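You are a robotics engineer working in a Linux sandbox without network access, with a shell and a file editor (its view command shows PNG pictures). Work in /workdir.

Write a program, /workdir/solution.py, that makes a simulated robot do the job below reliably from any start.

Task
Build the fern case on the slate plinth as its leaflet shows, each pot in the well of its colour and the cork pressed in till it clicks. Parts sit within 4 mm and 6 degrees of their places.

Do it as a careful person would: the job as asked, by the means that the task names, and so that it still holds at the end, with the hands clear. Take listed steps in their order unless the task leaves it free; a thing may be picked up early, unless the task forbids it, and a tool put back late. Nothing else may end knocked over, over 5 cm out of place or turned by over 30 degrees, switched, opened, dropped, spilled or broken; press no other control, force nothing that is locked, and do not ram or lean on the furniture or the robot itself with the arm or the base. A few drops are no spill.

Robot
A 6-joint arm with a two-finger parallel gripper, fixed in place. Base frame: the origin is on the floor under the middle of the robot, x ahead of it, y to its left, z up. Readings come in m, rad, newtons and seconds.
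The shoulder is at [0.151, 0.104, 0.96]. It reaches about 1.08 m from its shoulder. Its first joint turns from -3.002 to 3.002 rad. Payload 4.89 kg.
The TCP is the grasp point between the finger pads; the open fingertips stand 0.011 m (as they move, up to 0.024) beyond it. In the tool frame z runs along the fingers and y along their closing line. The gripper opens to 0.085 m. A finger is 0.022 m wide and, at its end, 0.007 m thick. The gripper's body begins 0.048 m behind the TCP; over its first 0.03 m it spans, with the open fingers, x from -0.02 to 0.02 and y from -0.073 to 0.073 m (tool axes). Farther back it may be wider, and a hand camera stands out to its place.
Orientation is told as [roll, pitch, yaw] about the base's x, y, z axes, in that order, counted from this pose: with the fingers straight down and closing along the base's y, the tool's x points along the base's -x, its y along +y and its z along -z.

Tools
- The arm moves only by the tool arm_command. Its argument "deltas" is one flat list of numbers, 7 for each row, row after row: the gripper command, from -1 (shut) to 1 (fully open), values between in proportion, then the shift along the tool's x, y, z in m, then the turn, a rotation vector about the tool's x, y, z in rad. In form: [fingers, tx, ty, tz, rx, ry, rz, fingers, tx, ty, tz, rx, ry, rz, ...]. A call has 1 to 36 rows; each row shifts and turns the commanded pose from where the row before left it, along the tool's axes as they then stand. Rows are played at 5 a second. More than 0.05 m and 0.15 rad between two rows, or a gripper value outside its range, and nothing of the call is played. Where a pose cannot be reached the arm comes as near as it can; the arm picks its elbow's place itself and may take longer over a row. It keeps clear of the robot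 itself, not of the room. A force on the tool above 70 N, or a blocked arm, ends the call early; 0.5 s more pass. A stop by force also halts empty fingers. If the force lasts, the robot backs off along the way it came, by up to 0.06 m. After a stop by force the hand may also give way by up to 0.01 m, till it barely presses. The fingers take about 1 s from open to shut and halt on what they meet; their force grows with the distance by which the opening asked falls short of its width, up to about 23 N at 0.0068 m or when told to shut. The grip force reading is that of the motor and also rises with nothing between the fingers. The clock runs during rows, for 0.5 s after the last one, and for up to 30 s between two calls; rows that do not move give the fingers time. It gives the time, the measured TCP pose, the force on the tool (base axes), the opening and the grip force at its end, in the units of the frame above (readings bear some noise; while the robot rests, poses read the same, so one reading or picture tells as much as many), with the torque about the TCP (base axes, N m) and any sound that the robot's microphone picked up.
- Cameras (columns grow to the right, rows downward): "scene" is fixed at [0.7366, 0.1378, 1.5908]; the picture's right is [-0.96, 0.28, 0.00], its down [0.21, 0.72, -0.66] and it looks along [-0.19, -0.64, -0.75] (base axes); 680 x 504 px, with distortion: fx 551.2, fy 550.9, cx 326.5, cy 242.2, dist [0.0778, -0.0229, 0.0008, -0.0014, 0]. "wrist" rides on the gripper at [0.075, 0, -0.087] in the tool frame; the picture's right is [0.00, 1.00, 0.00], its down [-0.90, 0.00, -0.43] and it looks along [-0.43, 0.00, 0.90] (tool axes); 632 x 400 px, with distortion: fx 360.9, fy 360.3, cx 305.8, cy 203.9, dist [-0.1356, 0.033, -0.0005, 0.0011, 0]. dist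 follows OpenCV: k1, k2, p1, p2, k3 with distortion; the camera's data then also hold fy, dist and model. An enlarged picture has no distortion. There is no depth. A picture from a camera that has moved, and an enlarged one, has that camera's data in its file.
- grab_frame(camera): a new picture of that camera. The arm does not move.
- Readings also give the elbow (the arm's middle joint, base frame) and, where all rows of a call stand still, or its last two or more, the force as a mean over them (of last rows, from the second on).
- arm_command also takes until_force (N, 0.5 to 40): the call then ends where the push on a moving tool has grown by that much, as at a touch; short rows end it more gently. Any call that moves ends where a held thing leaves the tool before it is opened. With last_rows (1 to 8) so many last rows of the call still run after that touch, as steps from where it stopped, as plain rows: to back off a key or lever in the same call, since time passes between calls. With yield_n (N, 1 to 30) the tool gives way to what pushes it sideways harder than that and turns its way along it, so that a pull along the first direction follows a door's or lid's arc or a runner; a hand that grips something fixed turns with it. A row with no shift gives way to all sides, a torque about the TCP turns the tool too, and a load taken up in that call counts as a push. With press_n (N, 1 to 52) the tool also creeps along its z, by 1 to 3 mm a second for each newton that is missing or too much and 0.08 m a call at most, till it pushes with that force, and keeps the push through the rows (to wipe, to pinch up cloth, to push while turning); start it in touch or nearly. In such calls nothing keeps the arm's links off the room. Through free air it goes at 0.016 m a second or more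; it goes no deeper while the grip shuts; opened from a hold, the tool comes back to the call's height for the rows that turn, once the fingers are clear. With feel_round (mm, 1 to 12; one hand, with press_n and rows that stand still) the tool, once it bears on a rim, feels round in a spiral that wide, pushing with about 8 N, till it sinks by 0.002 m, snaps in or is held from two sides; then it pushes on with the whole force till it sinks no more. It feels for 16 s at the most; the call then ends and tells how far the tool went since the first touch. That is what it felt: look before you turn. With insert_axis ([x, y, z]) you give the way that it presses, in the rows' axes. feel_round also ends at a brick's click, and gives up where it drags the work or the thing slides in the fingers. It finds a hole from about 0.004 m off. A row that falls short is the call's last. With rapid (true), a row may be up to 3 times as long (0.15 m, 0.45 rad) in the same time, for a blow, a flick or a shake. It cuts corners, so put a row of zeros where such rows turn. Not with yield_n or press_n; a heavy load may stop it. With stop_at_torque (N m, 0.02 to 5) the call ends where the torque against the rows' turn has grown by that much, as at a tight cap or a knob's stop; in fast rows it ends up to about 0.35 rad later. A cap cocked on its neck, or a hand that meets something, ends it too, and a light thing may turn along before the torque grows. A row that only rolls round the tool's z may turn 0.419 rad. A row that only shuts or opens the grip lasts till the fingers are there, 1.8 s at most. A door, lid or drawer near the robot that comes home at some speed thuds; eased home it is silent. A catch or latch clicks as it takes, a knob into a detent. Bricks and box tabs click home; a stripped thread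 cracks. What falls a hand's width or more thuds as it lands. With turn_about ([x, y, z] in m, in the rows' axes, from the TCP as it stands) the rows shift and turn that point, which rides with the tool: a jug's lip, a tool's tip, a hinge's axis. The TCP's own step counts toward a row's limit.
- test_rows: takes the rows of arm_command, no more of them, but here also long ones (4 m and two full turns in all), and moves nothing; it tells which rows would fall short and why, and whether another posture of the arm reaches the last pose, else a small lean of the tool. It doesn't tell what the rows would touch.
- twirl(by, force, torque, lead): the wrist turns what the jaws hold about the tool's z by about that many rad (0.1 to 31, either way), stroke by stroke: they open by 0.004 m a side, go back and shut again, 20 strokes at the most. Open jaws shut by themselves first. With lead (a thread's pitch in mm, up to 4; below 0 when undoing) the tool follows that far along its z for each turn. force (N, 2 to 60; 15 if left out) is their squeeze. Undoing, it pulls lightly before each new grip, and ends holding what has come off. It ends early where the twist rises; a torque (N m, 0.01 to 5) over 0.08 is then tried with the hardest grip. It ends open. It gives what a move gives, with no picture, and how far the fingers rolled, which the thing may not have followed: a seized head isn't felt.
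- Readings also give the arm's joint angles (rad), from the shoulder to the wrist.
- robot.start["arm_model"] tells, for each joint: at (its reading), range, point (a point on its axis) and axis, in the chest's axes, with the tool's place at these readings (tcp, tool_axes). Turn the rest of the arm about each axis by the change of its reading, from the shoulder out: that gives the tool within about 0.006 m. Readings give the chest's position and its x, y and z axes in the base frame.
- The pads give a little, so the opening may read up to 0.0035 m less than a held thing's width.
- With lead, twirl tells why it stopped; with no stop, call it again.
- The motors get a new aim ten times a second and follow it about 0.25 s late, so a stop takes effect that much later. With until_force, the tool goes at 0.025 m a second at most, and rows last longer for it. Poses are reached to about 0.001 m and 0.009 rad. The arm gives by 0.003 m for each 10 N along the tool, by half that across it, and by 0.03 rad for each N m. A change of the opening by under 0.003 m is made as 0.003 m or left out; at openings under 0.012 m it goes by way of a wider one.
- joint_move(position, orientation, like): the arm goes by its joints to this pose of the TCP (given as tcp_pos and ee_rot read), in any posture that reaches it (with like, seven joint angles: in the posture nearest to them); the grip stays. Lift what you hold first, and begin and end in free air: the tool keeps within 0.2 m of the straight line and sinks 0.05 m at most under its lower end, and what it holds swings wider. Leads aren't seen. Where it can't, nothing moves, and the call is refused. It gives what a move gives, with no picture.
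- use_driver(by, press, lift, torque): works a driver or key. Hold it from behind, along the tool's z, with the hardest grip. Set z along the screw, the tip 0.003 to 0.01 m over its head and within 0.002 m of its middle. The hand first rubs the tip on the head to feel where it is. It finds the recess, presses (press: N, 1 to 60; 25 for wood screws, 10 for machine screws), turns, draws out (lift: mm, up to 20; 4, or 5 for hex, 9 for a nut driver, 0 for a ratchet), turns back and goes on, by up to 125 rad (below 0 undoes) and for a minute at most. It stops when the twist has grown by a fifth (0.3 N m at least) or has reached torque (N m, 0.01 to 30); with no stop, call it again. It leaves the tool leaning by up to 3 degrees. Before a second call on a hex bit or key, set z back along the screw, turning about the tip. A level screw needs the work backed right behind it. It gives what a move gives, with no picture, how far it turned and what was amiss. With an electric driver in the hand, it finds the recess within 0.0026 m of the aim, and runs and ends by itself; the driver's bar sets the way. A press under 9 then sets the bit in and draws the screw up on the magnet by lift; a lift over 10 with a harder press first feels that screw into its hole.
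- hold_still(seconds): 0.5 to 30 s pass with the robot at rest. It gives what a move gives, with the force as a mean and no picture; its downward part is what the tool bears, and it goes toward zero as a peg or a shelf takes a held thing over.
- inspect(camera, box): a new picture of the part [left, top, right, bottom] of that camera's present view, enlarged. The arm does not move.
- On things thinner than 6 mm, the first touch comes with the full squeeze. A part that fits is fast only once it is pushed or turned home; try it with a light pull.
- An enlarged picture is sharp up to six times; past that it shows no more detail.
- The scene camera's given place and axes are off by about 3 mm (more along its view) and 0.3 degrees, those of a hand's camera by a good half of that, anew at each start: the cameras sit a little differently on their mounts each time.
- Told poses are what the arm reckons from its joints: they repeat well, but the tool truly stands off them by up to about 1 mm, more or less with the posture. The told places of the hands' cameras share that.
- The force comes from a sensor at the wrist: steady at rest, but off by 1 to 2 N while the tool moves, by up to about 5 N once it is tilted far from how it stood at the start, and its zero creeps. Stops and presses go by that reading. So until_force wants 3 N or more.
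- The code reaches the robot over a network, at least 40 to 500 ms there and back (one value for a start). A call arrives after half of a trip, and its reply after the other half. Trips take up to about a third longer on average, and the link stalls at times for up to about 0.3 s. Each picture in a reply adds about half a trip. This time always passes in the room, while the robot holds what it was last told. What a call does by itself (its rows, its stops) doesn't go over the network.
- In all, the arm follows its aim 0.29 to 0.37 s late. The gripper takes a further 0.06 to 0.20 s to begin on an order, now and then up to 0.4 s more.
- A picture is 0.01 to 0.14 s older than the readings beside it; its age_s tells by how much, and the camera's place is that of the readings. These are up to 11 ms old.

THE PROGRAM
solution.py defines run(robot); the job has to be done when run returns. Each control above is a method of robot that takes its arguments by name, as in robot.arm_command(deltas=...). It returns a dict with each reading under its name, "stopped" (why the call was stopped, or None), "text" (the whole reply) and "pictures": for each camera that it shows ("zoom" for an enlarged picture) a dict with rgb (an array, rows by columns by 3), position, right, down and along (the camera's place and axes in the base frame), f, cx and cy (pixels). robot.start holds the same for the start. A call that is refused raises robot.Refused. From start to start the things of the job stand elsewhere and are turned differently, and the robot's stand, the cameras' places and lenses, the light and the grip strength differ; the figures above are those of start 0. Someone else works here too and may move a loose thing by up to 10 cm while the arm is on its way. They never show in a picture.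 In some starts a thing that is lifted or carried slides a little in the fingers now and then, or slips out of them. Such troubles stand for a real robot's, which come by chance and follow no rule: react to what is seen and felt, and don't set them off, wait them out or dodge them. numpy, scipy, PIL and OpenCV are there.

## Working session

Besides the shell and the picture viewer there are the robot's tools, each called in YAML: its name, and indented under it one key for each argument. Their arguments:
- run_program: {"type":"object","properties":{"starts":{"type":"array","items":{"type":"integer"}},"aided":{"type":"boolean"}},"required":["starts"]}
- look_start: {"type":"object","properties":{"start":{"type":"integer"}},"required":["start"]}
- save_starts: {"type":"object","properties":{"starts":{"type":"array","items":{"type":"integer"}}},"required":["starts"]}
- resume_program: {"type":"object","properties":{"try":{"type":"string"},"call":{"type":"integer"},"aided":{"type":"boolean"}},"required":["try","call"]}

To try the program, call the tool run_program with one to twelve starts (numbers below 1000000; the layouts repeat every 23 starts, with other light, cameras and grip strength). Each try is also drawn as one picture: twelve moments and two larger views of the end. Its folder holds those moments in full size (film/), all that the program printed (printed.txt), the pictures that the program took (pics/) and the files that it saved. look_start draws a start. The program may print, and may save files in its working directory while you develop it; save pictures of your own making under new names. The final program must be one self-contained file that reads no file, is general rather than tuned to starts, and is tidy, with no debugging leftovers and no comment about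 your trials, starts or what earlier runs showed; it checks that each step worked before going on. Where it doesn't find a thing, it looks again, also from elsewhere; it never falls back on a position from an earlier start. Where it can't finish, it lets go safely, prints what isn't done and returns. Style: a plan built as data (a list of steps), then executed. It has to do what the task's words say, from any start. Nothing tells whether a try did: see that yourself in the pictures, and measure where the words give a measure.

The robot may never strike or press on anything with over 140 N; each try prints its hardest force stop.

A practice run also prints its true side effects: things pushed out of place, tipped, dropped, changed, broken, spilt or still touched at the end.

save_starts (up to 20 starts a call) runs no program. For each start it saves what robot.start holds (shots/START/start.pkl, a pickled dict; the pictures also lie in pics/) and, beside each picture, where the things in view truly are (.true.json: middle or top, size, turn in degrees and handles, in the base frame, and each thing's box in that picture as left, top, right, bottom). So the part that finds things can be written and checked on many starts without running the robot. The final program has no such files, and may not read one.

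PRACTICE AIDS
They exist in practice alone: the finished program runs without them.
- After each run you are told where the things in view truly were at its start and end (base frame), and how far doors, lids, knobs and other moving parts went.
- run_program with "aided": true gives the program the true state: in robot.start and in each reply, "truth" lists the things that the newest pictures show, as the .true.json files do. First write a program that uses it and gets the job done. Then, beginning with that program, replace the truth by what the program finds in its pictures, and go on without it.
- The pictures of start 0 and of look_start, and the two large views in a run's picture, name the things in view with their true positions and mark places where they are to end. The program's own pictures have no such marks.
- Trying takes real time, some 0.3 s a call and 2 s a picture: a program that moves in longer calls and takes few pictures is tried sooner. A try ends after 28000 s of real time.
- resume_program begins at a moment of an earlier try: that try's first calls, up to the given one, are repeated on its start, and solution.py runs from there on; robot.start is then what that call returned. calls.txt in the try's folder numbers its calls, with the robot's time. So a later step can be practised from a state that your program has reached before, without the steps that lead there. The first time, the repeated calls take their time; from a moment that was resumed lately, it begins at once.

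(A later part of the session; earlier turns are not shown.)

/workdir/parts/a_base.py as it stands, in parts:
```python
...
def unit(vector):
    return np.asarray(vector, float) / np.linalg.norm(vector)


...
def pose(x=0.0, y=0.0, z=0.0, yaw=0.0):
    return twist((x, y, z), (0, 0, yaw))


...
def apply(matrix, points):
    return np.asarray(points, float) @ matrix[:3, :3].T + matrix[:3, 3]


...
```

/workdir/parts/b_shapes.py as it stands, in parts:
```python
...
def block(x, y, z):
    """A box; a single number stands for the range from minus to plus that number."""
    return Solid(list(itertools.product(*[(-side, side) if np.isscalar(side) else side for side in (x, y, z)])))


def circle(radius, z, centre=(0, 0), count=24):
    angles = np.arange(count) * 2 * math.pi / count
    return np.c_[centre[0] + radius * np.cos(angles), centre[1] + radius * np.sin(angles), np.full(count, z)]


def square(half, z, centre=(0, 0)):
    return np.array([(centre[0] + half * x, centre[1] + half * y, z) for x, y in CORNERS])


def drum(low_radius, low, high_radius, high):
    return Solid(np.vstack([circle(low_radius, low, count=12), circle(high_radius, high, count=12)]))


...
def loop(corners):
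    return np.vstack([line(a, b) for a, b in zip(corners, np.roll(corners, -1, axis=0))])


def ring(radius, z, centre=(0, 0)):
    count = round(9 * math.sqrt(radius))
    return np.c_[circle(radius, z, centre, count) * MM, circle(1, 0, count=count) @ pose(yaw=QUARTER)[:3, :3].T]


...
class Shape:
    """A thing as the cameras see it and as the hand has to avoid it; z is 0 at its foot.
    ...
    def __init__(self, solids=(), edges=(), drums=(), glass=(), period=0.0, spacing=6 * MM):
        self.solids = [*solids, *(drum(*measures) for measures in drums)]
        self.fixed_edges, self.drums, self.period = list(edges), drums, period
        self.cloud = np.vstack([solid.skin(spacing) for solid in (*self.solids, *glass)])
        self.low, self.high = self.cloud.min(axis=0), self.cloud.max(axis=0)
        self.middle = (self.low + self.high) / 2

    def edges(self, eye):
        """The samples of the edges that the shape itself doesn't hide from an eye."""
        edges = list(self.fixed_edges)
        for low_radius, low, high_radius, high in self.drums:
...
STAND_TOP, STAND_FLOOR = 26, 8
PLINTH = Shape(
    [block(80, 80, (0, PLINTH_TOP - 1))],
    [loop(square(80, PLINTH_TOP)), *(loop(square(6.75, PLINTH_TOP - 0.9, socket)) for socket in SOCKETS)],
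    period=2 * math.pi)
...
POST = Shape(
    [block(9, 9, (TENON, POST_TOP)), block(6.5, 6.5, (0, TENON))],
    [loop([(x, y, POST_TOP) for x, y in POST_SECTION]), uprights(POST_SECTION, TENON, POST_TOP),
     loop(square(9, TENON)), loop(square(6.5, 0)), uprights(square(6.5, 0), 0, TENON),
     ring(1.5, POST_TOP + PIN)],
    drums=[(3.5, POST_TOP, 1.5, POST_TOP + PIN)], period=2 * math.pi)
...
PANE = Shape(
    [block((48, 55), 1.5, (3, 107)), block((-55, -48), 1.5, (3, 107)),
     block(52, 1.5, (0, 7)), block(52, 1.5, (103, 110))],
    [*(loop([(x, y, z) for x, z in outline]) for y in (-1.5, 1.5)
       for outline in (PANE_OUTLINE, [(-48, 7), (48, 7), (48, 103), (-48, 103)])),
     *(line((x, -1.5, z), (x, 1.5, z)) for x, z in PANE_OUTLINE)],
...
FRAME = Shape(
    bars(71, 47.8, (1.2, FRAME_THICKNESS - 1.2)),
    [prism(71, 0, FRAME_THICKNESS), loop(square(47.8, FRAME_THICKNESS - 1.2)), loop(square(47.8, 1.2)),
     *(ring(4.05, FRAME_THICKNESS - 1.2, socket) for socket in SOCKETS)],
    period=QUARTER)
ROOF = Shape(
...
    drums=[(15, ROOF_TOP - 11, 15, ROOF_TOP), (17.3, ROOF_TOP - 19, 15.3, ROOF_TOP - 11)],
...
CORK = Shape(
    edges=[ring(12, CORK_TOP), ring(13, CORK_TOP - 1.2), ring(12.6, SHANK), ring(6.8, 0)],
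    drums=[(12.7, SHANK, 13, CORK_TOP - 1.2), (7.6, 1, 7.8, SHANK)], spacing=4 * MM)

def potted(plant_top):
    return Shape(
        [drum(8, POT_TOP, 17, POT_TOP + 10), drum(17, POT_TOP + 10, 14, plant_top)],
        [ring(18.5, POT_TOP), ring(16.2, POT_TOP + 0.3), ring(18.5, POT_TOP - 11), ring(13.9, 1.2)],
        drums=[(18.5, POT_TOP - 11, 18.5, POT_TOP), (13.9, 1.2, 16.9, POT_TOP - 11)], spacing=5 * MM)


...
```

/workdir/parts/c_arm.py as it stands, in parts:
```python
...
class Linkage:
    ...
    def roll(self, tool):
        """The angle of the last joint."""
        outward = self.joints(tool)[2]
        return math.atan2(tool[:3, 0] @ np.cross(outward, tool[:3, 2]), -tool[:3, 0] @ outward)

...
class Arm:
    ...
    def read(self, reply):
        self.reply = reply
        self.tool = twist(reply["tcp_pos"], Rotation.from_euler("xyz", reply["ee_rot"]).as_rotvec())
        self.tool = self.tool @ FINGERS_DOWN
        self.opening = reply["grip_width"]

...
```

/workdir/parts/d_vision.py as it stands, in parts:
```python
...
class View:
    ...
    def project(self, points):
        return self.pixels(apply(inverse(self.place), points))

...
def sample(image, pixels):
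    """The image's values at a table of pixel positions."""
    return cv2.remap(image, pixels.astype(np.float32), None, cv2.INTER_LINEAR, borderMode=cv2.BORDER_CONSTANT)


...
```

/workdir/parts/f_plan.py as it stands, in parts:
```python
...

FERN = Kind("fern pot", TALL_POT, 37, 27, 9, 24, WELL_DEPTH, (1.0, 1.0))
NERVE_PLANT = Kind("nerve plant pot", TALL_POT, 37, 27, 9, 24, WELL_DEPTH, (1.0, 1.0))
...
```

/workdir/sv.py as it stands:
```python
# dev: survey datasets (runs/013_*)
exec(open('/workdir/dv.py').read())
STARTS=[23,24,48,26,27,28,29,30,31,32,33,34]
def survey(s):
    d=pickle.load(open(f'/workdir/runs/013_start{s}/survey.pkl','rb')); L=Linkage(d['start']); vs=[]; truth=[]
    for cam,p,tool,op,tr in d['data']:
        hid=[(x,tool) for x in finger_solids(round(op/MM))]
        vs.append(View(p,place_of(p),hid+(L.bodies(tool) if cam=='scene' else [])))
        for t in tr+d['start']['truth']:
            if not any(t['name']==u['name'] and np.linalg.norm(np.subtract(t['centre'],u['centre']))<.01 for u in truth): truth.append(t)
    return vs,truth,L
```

```bash
cd /workdir && cat > parts/e_detect.py <<'E'
# ------------------------------------------------------------- finding things by colour

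class Colour:
    """Log brightness, redness and blueness as against the pine table top, and their scatter."""

    def __init__(self, mean, scatter):
        self.mean, self.scatter = np.float32(mean), np.float32(scatter)

    def likeness(self, tints):
        return np.exp(-0.5 * (((tints - self.mean) / self.scatter) ** 2).sum(axis=-1))

    def chance(self, tints):
        own = self.likeness(tints)
        return own / (own + 0.03 + (0 if self is PINE else PINE.likeness(tints)))


PINE = Colour((-0.05, 0, -0.01), (0.22, 0.035, 0.045))
SLATE = Colour((-0.1, -0.19, 0.3), (0.2, 0.03, 0.04))
OAK = Colour((-0.85, 0.11, -0.02), (0.35, 0.05, 0.08))
COPPER = Colour((-0.55, 0.3, -0.1), (0.35, 0.09, 0.15))
CORK_BROWN = Colour((-0.25, 0, 0.12), (0.25, 0.04, 0.035))
GREEN = Colour((-0.85, -0.4, -0.3), (0.45, 0.12, 0.3))
SOIL = Colour((-1.4, -0.12, 0.2), (0.35, 0.08, 0.12))
TERRACOTTA = Colour((-0.65, 0.34, -0.05), (0.3, 0.06, 0.08))
WHITE = Colour((0.05, -0.14, 0.22), (0.22, 0.05, 0.06))
BLUE = Colour((-0.65, -0.38, 0.62), (0.3, 0.13, 0.13))


def tints_of(view):
    red, green, blue = np.moveaxis(np.log(cv2.GaussianBlur(view.image, (0, 0), 0.7) + 8), 2, 0)
    tints = np.dstack([green, red - green, blue - green])
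    wood = np.all((tints > (4.4, 0.05, -0.65)) & (tints < (6, 0.35, -0.2)), axis=2)
    return tints - np.median(tints[wood] if wood.any() else tints.reshape(-1, 3), axis=0)


def open_sight(view):
    """A mask of the picture, 0 where the robot is in the way."""
    mask = np.ones(view.size[::-1], np.float32)
    for solid, place in view.hiders:
        cv2.fillConvexPoly(mask, cv2.convexHull(view.project(apply(place, solid.corners)).astype(np.int32)), 0)
    return cv2.erode(mask, np.ones((7, 7)))


class Chart:
    """A square grid over the table, on which the colours of several views are laid at any height."""

    def __init__(self, views, centre, reach, cell=3 * MM):
        self.views, self.cell, self.count = views, cell, round(2 * reach / cell / 8) * 8
        self.corner = np.asarray(centre[:2]) - cell * (self.count - 1) / 2
        self.tints, self.masks = [tints_of(view) for view in views], [open_sight(view) for view in views]
        self.chances = functools.cache(lambda colour: [colour.chance(tints) for tints in self.tints])
        self.layer = functools.cache(self.layer)

    def pixels(self, z):
        """For each view, where the cells at a height fall in its picture."""
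        x, y = np.meshgrid(*(self.corner[:, None] + self.cell * np.arange(1.5, self.count, 4)))
        points = np.c_[x.ravel(), y.ravel(), np.full(x.size, z)]
        return [cv2.resize(view.project(points).reshape(*x.shape, 2).astype(np.float32), None, fx=4, fy=4)
                for view in self.views]

    def lay(self, images, z):
        """The images laid on the grid at a height, and how well each of them sees each cell."""
        pixels = self.pixels(z)
        return (np.array([sample(image, where) for image, where in zip(stack, pixels)])
                for stack in (images, self.masks))

    def layer(self, colour, z):
        chances, seen = self.lay(self.chances(colour), z)
        return ((chances * seen).sum(axis=0) + 0.04) / (seen.sum(axis=0) + 0.3)

    def table_height(self, low, high):
        """The height at which the wood's grain lines up in all views."""
        grain = [(tints[..., 0] - cv2.GaussianBlur(tints[..., 0], (0, 0), 10)).clip(-0.1, 0.1) * chance
                 for tints, chance in zip(self.tints, self.chances(PINE))]
        grain = [cv2.GaussianBlur(image, (0, 0), 1.5) for image in grain]

        def agreement(z):
            values = np.multiply(*self.lay(grain, z))
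            return (values.sum(axis=0) ** 2).sum() / (values ** 2).sum()

        return max(np.arange(low, high, 3 * MM), key=agreement)

    def table_top(self, z):
        """The corners of the table top, and for each edge that faces away a wall's normal and offset."""
        pine, seen = self.layer(PINE, z) > 0.5, sum(self.lay(self.masks, z)).max(axis=0) > 1
        mask = cv2.morphologyEx(pine.astype(np.uint8), cv2.MORPH_OPEN, np.ones((3, 3)))
        patches = cv2.findContours(mask, cv2.RETR_EXTERNAL, cv2.CHAIN_APPROX_SIMPLE)[0]
        wood = np.vstack([patch for patch in patches if cv2.contourArea(patch) > (0.06 / self.cell) ** 2])
        outline = cv2.approxPolyDP(cv2.convexHull(wood), 8 * MM / self.cell, True)[:, 0].astype(float)
        walls = []
        for a, b in zip(outline, np.roll(outline, -1, axis=0)):
            normal = unit((b - a)[::-1] * [1, -1])
            inside, outside = (np.linspace(a, b, 40)[None] + normal * side / self.cell for side in (-0.02, 0.03))
            offset = normal @ (self.corner + self.cell * (a + b) / 2)
            if (offset > 0.2 and np.linalg.norm(b - a) * self.cell > 0.15
                    and min(sample(pine * 1.0, inside).mean(), sample(seen * 1.0, outside).mean()) > 0.5):
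                walls.append((np.r_[normal, 0], offset + 15 * MM))
        return self.corner + self.cell * outline, walls

    def share(self, colour, points):
        """For each cell, how well some points, shifted to that cell, bear a colour."""
        total = np.zeros((self.count, self.count), np.float32)
        for (x, y), z in zip(np.round(points[:, :2] / self.cell).astype(int), points[:, 2]):
            source, target = zip(*[(slice(max(n, 0), self.count + min(n, 0)), slice(max(-n, 0), self.count - max(n, 0)))
                                   for n in (y, x)])
            total[target] += self.layer(colour, round(z / 0.006) * 0.006)[source]
        return total / len(points)

    def candidates(self, shape, marks, rest, period, count):
        """The likeliest poses of a thing that lies in a rest at any spot and yaw, with their scores.

        marks gives points of the thing for each of its colours; the first colour ends at its outline.
        """
        halo = apply(rest, shape.halo)
        radius = np.linalg.norm(halo[:, :2], axis=1).max()
        yaws = np.linspace(0, period, max(1, round(period * radius / (2.5 * self.cell))), endpoint=False)
        scores = []
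        for yaw in yaws:
            shares = [self.share(colour, apply(pose(yaw=yaw) @ rest, points * MM)) for colour, points in marks]
            around = self.share(marks[0][0], apply(pose(yaw=yaw), halo))
            scores.append(np.maximum(shares[0] - around, 0) * np.prod(np.sqrt(shares[1:]), axis=0))
        best, which = np.max(scores, axis=0), np.argmax(scores, axis=0)
        rows, columns = np.nonzero((best >= cv2.dilate(best, np.ones((9, 9)))) & (best > 0.02))
        peaks = sorted(zip(best[rows, columns], columns, rows), reverse=True)[:count]
        return [(score, pose(*(self.corner + self.cell * np.array([x, y])), 0, yaws[which[y, x]]) @ rest)
                for score, x, y in peaks]


E
python3 - <<'E'
s=open('/workdir/parts/b_shapes.py').read()
s=s.replace('''        self.middle = (self.low + self.high) / 2
''','''        self.middle = (self.low + self.high) / 2
        shares = np.array([share for share in itertools.product((-1, -0.5, 0, 0.5, 1), repeat=3)
                           if np.count_nonzero(np.abs(share) == 1) == 2])
        self.halo = self.middle + shares * (self.high - self.middle + 8 * MM)
''')
a=s.index('def potted'); 
s=s[:a]+'''POT = Shape(
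    [drum(8, POT_TOP, 17, POT_TOP + 10), drum(17, POT_TOP + 10, 14, 76)],
    [ring(18.5, POT_TOP), ring(16.2, POT_TOP + 0.3), ring(18.5, POT_TOP - 11), ring(13.9, 1.2)],
    drums=[(18.5, POT_TOP - 11, 18.5, POT_TOP), (13.9, 1.2, 16.9, POT_TOP - 11)], spacing=5 * MM)

POST_STAND = Shape([block(28, 28, (0, STAND_TOP))])
PANE_STAND = Shape([block(68, 22, (0, STAND_TOP))])
LEAFLET = Shape([block(210, 2, (0, 300))], [loop([(-210, -2, 0), (210, -2, 0), (210, -2, 300), (-210, -2, 300)])],
                period=2 * math.pi, spacing=12 * MM)


'''
s=s.replace("\n\n\nPOT = Shape(","\n\nPOT = Shape(")
s=s.replace('''def square(half''','''def lattice(x, y, z):
    return np.array(list(itertools.product(x, y, z)), float)


def band(half, z):
    """Points along the sides of a square."""
    along = np.linspace(-0.7, 0.7, 5) * half
    return np.vstack([lattice(along, (-half, half), [z]), lattice((-half, half), along, [z])])


def square(half''')
open('/workdir/parts/b_shapes.py','w').write(s)
s=open('/workdir/parts/f_plan.py').read()
s=s.replace('TALL_POT','POT').replace('LOW_POT','POT')
open('/workdir/parts/f_plan.py','w').write(s)
E
cat > tmp/c2.py <<'E'
exec(open('/workdir/sv.py').read())
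def potm(c): return [(c,np.vstack([circle(15,12,count=8),circle(16,24,count=8),circle(18,36,count=8)])),(GREEN,np.vstack([circle(8,48,count=5),circle(10,54,count=5)]))]
Q=QUARTER
K={'slate plinth':(PLINTH,[(SLATE,np.vstack([band(73,30),band(50,30)]))],0,Q,1),
'oak frame':(FRAME,[(OAK,np.vstack([band(54,16),band(65,16)]))],0,Q,1),
'glazed roof':(ROOF,[(COPPER,np.vstack([band(52,10),band(66,10),circle(12,80,count=6),circle(12,68,count=6)]))],0,Q,1),
'clear pane':(PANE,[(COPPER,np.vstack([lattice(np.linspace(-50,50,9),[0],[106]),lattice([-52,52],[0],range(28,100,12))]))],8,2*Q,4),
'corner post':(POST,[(OAK,lattice([-4,4],[-4,4],range(28,125,12)))],8,0,4),
'vent cork':(CORK,[(CORK_BROWN,np.vstack([circle(7,24,count=6),[(0,0,24)]]))],0,0,1),
'fern pot':(POT,potm(TERRACOTTA),0,0,1),'nerve plant pot':(POT,potm(WHITE),0,0,1),'moss pot':(POT,potm(BLUE),0,0,1)}
for s in STARTS:
    vs,tr,L=survey(s); t0=time.time(); e,a=vs[-1].eye,vs[-1].place[:3,2]; c=e+a*(.76-e[2])/a[2]
    z=Chart(vs[:6],c,.45,6*MM).table_height(.55,.95); t1=time.time()
    ch=Chart(vs,c,.75); out,walls=ch.table_top(z); o=[]
    for n,(sh,marks,h,per,cnt) in K.items():
        cs=ch.candidates(sh,marks,pose(z=z+h*MM),per,cnt+3); T=[t for t in tr if t['name']==n]
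        d=[min(np.linalg.norm(P[:2,3]-t['centre'][:2]) for t in T) for _,P in cs]
        good=[c_[0] for c_,x in zip(cs,d) if x<.009]; bad=[c_[0] for c_,x in zip(cs,d) if x>=.009]
        o.append('%s %s%.2f/%.2f'%(n.split()[-1][:2] if 'pot' not in n else n[:2],'' if len(good)==cnt else 'MISS',min(good,default=0),max(bad,default=0)))
    print(s,'%.3f'%z,*o,[(round(math.degrees(math.atan2(n[1],n[0]))),round(float(x),2)) for n,x in walls],'%.1f %.1f'%(t1-t0,time.time()-t1))
E
python3 tmp/c2.py
```

```text
23 0.742 pl 0.75/0.41 fr 0.58/0.45 ro 0.55/0.26 pa 0.46/0.36 po MISS0.47/0.41 co MISS0.00/0.80 fe 0.32/0.09 ne 0.23/0.30 mo 0.22/0.13 [(-135, 0.47)] 0.8 4.5
24 0.742 pl 0.70/0.41 fr MISS0.00/0.52 ro 0.55/0.27 pa 0.35/0.32 po MISS0.39/0.34 co 0.63/0.50 fe 0.27/0.09 ne 0.17/0.26 mo 0.19/0.14 [(-135, 0.33)] 0.8 4.2
48 0.745 pl 0.75/0.40 fr 0.57/0.40 ro 0.55/0.33 pa MISS0.41/0.53 po 0.55/0.40 co MISS0.00/0.82 fe 0.34/0.08 ne 0.26/0.30 mo 0.21/0.14 [(-135, 0.41)] 0.6 4.0
26 0.745 pl 0.73/0.43 fr 0.47/0.28 ro 0.64/0.23 pa 0.35/0.35 po MISS0.42/0.43 co 0.77/0.45 fe 0.27/0.07 ne MISS0.00/0.26 mo 0.16/0.14 [(-135, 0.36)] 0.5 3.4
27 0.742 pl 0.78/0.45 fr 0.59/0.37 ro 0.44/0.34 pa 0.50/0.36 po 0.53/0.35 co 0.84/0.69 fe 0.28/0.08 ne 0.19/0.27 mo 0.14/0.14 [(-136, 0.46)] 0.6 3.7
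28 0.742 pl 0.71/0.37 fr 0.60/0.36 ro 0.57/0.33 pa 0.33/0.33 po 0.47/0.46 co 0.69/0.49 fe 0.30/0.08 ne 0.33/0.23 mo MISS0.00/0.22 [(-136, 0.51)] 0.6 3.5
29 0.748 pl 0.72/0.46 fr 0.60/0.36 ro 0.58/0.29 pa 0.48/0.43 po MISS0.55/0.62 co 0.83/0.44 fe 0.27/0.08 ne 0.20/0.26 mo 0.26/0.12 [(-134, 0.47)] 0.6 4.1
30 0.739 pl 0.79/0.58 fr 0.58/0.35 ro 0.48/0.33 pa 0.35/0.38 po MISS0.49/0.54 co 0.83/0.48 fe 0.31/0.09 ne 0.24/0.30 mo MISS0.00/0.24 [(-135, 0.43)] 0.7 4.2
31 0.742 pl 0.74/0.38 fr 0.60/0.36 ro 0.63/0.24 pa 0.44/0.36 po MISS0.38/0.45 co 0.78/0.44 fe 0.33/0.08 ne 0.23/0.27 mo 0.24/0.14 [(-135, 0.32)] 0.6 3.7
32 0.742 pl 0.76/0.37 fr 0.62/0.38 ro 0.60/0.32 pa 0.53/0.32 po MISS0.56/0.57 co 0.80/0.70 fe 0.35/0.08 ne 0.24/0.24 mo 0.21/0.13 [(-45, 1.22), (-135, 0.41)] 0.6 3.7
33 0.736 pl 0.77/0.41 fr 0.55/0.24 ro 0.57/0.31 pa 0.37/0.37 po 0.50/0.33 co 0.83/0.40 fe 0.36/0.07 ne MISS0.00/0.28 mo 0.23/0.20 [(-134, 0.48)] 0.8 4.4
34 0.742 pl MISS0.00/0.68 fr 0.58/0.34 ro 0.54/0.23 pa 0.33/0.41 po MISS0.46/0.49 co 0.80/0.45 fe 0.35/0.08 ne 0.24/0.26 mo 0.22/0.14 [(-49, 1.22), (-134, 0.37)] 0.8 4.2
```

```bash
cd /workdir; ls; ls parts tmp | head -80; wc -l parts/*; cat parts/a_base.py parts/b_shapes.py
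```

```text
__pycache__
devlib.py
dv.py
fv.py
hooks.py
meas.py
mont.py
parts
pics
runs
shots
solution.py
start0
sv.py
tmp
parts:
a_base.py
b_shapes.py
c_arm.py
d_vision.py
e_detect.py
f_plan.py
g_job.py

tmp:
a.png
b.png
c.png
c1.py
c2.py
cal0.npy
f.png
m0.png
m1.png
m1.py
m2.py
m4.png
m5.png
o.png
o2.png
s0.png
s5.png
scenes.png
sol_aided.py
t1.py
t2.py
t3.py
t4.py
t5.py
t6.py
t7.py
t8.py
t9.py
top.png
  119 parts/a_base.py
  187 parts/b_shapes.py
  176 parts/c_arm.py
  262 parts/d_vision.py
  128 parts/e_detect.py
  224 parts/f_plan.py
  249 parts/g_job.py
 1345 total
"""Builds the fern case on its slate plinth, in the order of its leaflet.

The parts are found by colour in a survey of the table and then measured by fitting their
edges in enlarged pictures. Each part is measured again in the fingers, lined up with its
place, lowered under a force guard and looked at once more after it is let go.
Lengths are in metres, angles in radians, and poses are 4 x 4 matrices.
"""
import functools
import itertools
import math
from dataclasses import dataclass

import cv2
import numpy as np
from scipy.optimize import least_squares
from scipy.spatial import ConvexHull
from scipy.spatial.transform import Rotation

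MM = 0.001
DEG = math.pi / 180
QUARTER = math.pi / 2
UP = np.array([0.0, 0.0, 1.0])
FINGERS_DOWN = np.diag([-1.0, 1.0, -1.0, 1.0])


class Setback(Exception):
    """An attempt failed in a way that another attempt may mend."""


class Stuck(Exception):
    """The job can't go on."""


# ------------------------------------------------------------------------------- poses

def unit(vector):
    return np.asarray(vector, float) / np.linalg.norm(vector)


def wrap(angle, period=2 * math.pi):
    return (angle + period / 2) % period - period / 2


def twist(shift=(0, 0, 0), turn=(0, 0, 0)):
    matrix = np.eye(4)
    matrix[:3, :3] = Rotation.from_rotvec(turn).as_matrix()
    matrix[:3, 3] = shift
    return matrix


def pose(x=0.0, y=0.0, z=0.0, yaw=0.0):
    return twist((x, y, z), (0, 0, yaw))


def inverse(matrix):
    return np.linalg.inv(matrix)


def apply(matrix, points):
    return np.asarray(points, float) @ matrix[:3, :3].T + matrix[:3, 3]


def shifted(matrix, shift):
    return twist(shift) @ matrix


def raised(matrix, height):
    return shifted(matrix, height * UP)


def turned(matrix, turn, about):
    """The pose turned by a rotation vector of the base frame about a point."""
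    return twist(about, turn) @ shifted(matrix, -np.asarray(about))


def turn_of(matrix):
    return Rotation.from_matrix(matrix[:3, :3]).as_rotvec()


def yaw_of(matrix):
    """The turn about the vertical that is left when the tilt is taken out."""
    return math.atan2(matrix[1, 0] - matrix[0, 1], matrix[0, 0] + matrix[1, 1])


def tilt_of(matrix):
    return math.acos(np.clip(matrix[2, 2], -1, 1))


def levelled(matrix):
    return pose(*matrix[:3, 3], yaw_of(matrix))


def gap(a, b):
    """Distance and angle between two poses."""
    return np.linalg.norm(a[:3, 3] - b[:3, 3]), np.linalg.norm(turn_of(inverse(a) @ b))


def between(a, b, share):
    result = a @ twist(turn=share * turn_of(inverse(a) @ b))
    result[:3, 3] = a[:3, 3] + share * (b[:3, 3] - a[:3, 3])
    return result


def frame_of(position, axes):
    """The pose whose x, y and z axes are nearest to the three given directions."""
    matrix = twist(position)
    matrix[:3, :3] = Rotation.from_matrix(np.transpose(axes)).as_matrix()
    return matrix


def pointing(position, direction):
    """A pose whose z axis runs along a direction."""
    z = unit(direction)
    x = unit(np.cross(np.eye(3)[np.argmin(np.abs(z))], z))
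    matrix = np.eye(4)
    matrix[:3] = np.transpose([x, np.cross(z, x), z, position])
    return matrix


# ------------------------------------------------- shapes (their measures are millimetres)

class Solid:
    """A convex body, given by its corners."""

    def __init__(self, corners):
        self.corners = np.array(corners, float) * MM
        self.hull = ConvexHull(self.corners)
        self.planes = np.unique(self.hull.equations.round(7), axis=0)

    def heights(self, points):
        return points @ self.planes[:, :3].T + self.planes[:, 3]

    def distance(self, points):
        return self.heights(points).max(axis=-1)

    def hides(self, points, eye, margin):
        """Whether each line of sight passes through the body, grown by a margin."""
        start = self.heights(points) - margin
        slope = self.heights(eye) - margin - start
        slope[slope == 0] = 1e-12
        crossing = -start / slope
        return np.where(slope < 0, crossing, 0).max(axis=1) < np.where(slope > 0, crossing, 1).min(axis=1)

    def skin(self, spacing):
        """Points all over the surface, about one to each cell of a grid."""
        points = [self.corners]
        for triangle in self.corners[self.hull.simplices]:
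            count = math.ceil(np.ptp(triangle, axis=0).max() / spacing * 2)
            a, b = np.triu_indices(count + 1)
            points.append(np.c_[a, b - a, count - b] @ triangle / count)
        points = np.vstack(points)
        return points[np.unique(np.round(points / spacing), axis=0, return_index=True)[1]]


def block(x, y, z):
    """A box; a single number stands for the range from minus to plus that number."""
    return Solid(list(itertools.product(*[(-side, side) if np.isscalar(side) else side for side in (x, y, z)])))


def circle(radius, z, centre=(0, 0), count=24):
    angles = np.arange(count) * 2 * math.pi / count
    return np.c_[centre[0] + radius * np.cos(angles), centre[1] + radius * np.sin(angles), np.full(count, z)]


def lattice(x, y, z):
    return np.array(list(itertools.product(x, y, z)), float)


def band(half, z):
    """Points along the sides of a square."""
    along = np.linspace(-0.7, 0.7, 5) * half
    return np.vstack([lattice(along, (-half, half), [z]), lattice((-half, half), along, [z])])


def square(half, z, centre=(0, 0)):
    return np.array([(centre[0] + half * x, centre[1] + half * y, z) for x, y in CORNERS])


def drum(low_radius, low, high_radius, high):
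    return Solid(np.vstack([circle(low_radius, low, count=12), circle(high_radius, high, count=12)]))


def bars(outer, inner, z):
    """The four sides of a square ring."""
    return [solid for side in ((inner, outer), (-outer, -inner))
            for solid in (block(side, outer, z), block(outer, side, z))]


def line(a, b):
    """Samples of an edge, each a point and its direction."""
    a, b = np.array(a, float), np.array(b, float)
    count = max(2, round(math.sqrt(np.linalg.norm(b - a)) * 1.5))
    shares = (np.arange(count)[:, None] + 1) / (count + 1)
    return np.c_[(a + shares * (b - a)) * MM, np.tile(unit(b - a), (count, 1))]


def loop(corners):
    return np.vstack([line(a, b) for a, b in zip(corners, np.roll(corners, -1, axis=0))])


def ring(radius, z, centre=(0, 0)):
    count = round(9 * math.sqrt(radius))
    return np.c_[circle(radius, z, centre, count) * MM, circle(1, 0, count=count) @ pose(yaw=QUARTER)[:3, :3].T]


def uprights(corners, low, high):
    return np.vstack([line((x, y, low), (x, y, high)) for x, y, *_ in corners])


def prism(half, low, high):
    return np.vstack([loop(square(half, low)), loop(square(half, high)), uprights(square(half, 0), low, high)])


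class Shape:
    """A thing as the cameras see it and as the hand has to avoid it; z is 0 at its foot.

    Solids hide what lies behind them and glass doesn't. Drums are round bodies, whose
    outline depends on the point of view. A turn by the period leaves the shape the same.
    """

    def __init__(self, solids=(), edges=(), drums=(), glass=(), period=0.0, spacing=6 * MM):
        self.solids = [*solids, *(drum(*measures) for measures in drums)]
        self.fixed_edges, self.drums, self.period = list(edges), drums, period
        self.cloud = np.vstack([solid.skin(spacing) for solid in (*self.solids, *glass)])
        self.low, self.high = self.cloud.min(axis=0), self.cloud.max(axis=0)
        self.middle = (self.low + self.high) / 2
        shares = np.array([share for share in itertools.product((-1, -0.5, 0, 0.5, 1), repeat=3)
                           if np.count_nonzero(np.abs(share) == 1) == 2])
        self.halo = self.middle + shares * (self.high - self.middle + 8 * MM)

    def edges(self, eye):
        """The samples of the edges that the shape itself doesn't hide from an eye."""
        edges = list(self.fixed_edges)
        for low_radius, low, high_radius, high in self.drums:
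            radius = low_radius + (high_radius - low_radius) * (eye[2] / MM - low) / (high - low)
            cosine = radius * MM / max(math.hypot(*eye[:2]), MM)
            if abs(cosine) < 0.9:
                for angle in math.atan2(eye[1], eye[0]) + np.array([-1, 1]) * math.acos(cosine):
                    way = np.array([math.cos(angle), math.sin(angle)])
                    edges.append(line((*low_radius * way, low), (*high_radius * way, high)))
        edges = np.vstack(edges)
        for solid in self.solids:
            edges = edges[~solid.hides(edges[:, :3], eye, -0.15 * MM)]
        return edges


CORNERS = ((-1, -1), (1, -1), (1, 1), (-1, 1))
SOCKETS = [(60 * x, 60 * y) for x, y in CORNERS]
WELLS = [(0, -25), (-25, 21), (25, 21)]
PLINTH_TOP, WELL_DEPTH, TENON, POST_BODY, PIN = 30.5, 10, 17, 111.6, 12
POST_TOP = TENON + POST_BODY
FRAME_THICKNESS, SPIGOT, ROOF_TOP, SHANK, CORK_TOP, POT_TOP, PANE_TOP = 16, 8, 80, 10, 25.7, 42.1, 110
STAND_TOP, STAND_FLOOR = 26, 8

PLINTH = Shape(
    [block(80, 80, (0, PLINTH_TOP - 1))],
    [loop(square(80, PLINTH_TOP)), *(loop(square(6.75, PLINTH_TOP - 0.9, socket)) for socket in SOCKETS)],
    period=2 * math.pi)

POST_SECTION = [(-9, -9), (9, -9), (9, -2.15), (4.2, -2.15), (4.2, 2.15), (9, 2.15),
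                (9, 9), (2.15, 9), (2.15, 4.2), (-2.15, 4.2), (-2.15, 9), (-9, 9)]
POST = Shape(
    [block(9, 9, (TENON, POST_TOP)), block(6.5, 6.5, (0, TENON))],
    [loop([(x, y, POST_TOP) for x, y in POST_SECTION]), uprights(POST_SECTION, TENON, POST_TOP),
     loop(square(9, TENON)), loop(square(6.5, 0)), uprights(square(6.5, 0), 0, TENON),
     ring(1.5, POST_TOP + PIN)],
    drums=[(3.5, POST_TOP, 1.5, POST_TOP + PIN)], period=2 * math.pi)

PANE_OUTLINE = [(-52, 0), (52, 0), (55, 3), (55, 107), (52, 110), (-52, 110), (-55, 107), (-55, 3)]
PANE = Shape(
    [block((48, 55), 1.5, (3, 107)), block((-55, -48), 1.5, (3, 107)),
     block(52, 1.5, (0, 7)), block(52, 1.5, (103, 110))],
    [*(loop([(x, y, z) for x, z in outline]) for y in (-1.5, 1.5)
       for outline in (PANE_OUTLINE, [(-48, 7), (48, 7), (48, 103), (-48, 103)])),
     *(line((x, -1.5, z), (x, 1.5, z)) for x, z in PANE_OUTLINE)],
    glass=[block(48, 1.5, (7, 103))], period=math.pi)

FRAME = Shape(
    bars(71, 47.8, (1.2, FRAME_THICKNESS - 1.2)),
    [prism(71, 0, FRAME_THICKNESS), loop(square(47.8, FRAME_THICKNESS - 1.2)), loop(square(47.8, 1.2)),
     *(ring(4.05, FRAME_THICKNESS - 1.2, socket) for socket in SOCKETS)],
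    period=QUARTER)

ROOF = Shape(
    bars(71.9, 43.2, (SPIGOT, SPIGOT + 2.6)),
    [loop(square(71.9, SPIGOT)), loop(square(71.9, SPIGOT + 2.6)), loop(square(43.2, SPIGOT + 2.6)),
     ring(15, ROOF_TOP), ring(9.2, ROOF_TOP)],
    drums=[(15, ROOF_TOP - 11, 15, ROOF_TOP), (17.3, ROOF_TOP - 19, 15.3, ROOF_TOP - 11)],
    glass=[Solid([*square(72, SPIGOT + 2.6), *square(11, ROOF_TOP - 22)]), block(47, 47, (0, SPIGOT))],
    period=QUARTER)

CORK = Shape(
    edges=[ring(12, CORK_TOP), ring(13, CORK_TOP - 1.2), ring(12.6, SHANK), ring(6.8, 0)],
    drums=[(12.7, SHANK, 13, CORK_TOP - 1.2), (7.6, 1, 7.8, SHANK)], spacing=4 * MM)

POT = Shape(
    [drum(8, POT_TOP, 17, POT_TOP + 10), drum(17, POT_TOP + 10, 14, 76)],
    [ring(18.5, POT_TOP), ring(16.2, POT_TOP + 0.3), ring(18.5, POT_TOP - 11), ring(13.9, 1.2)],
    drums=[(18.5, POT_TOP - 11, 18.5, POT_TOP), (13.9, 1.2, 16.9, POT_TOP - 11)], spacing=5 * MM)

POST_STAND = Shape([block(28, 28, (0, STAND_TOP))])
PANE_STAND = Shape([block(68, 22, (0, STAND_TOP))])
LEAFLET = Shape([block(210, 2, (0, 300))], [loop([(-210, -2, 0), (210, -2, 0), (210, -2, 300), (-210, -2, 300)])],
                period=2 * math.pi, spacing=12 * MM)
```

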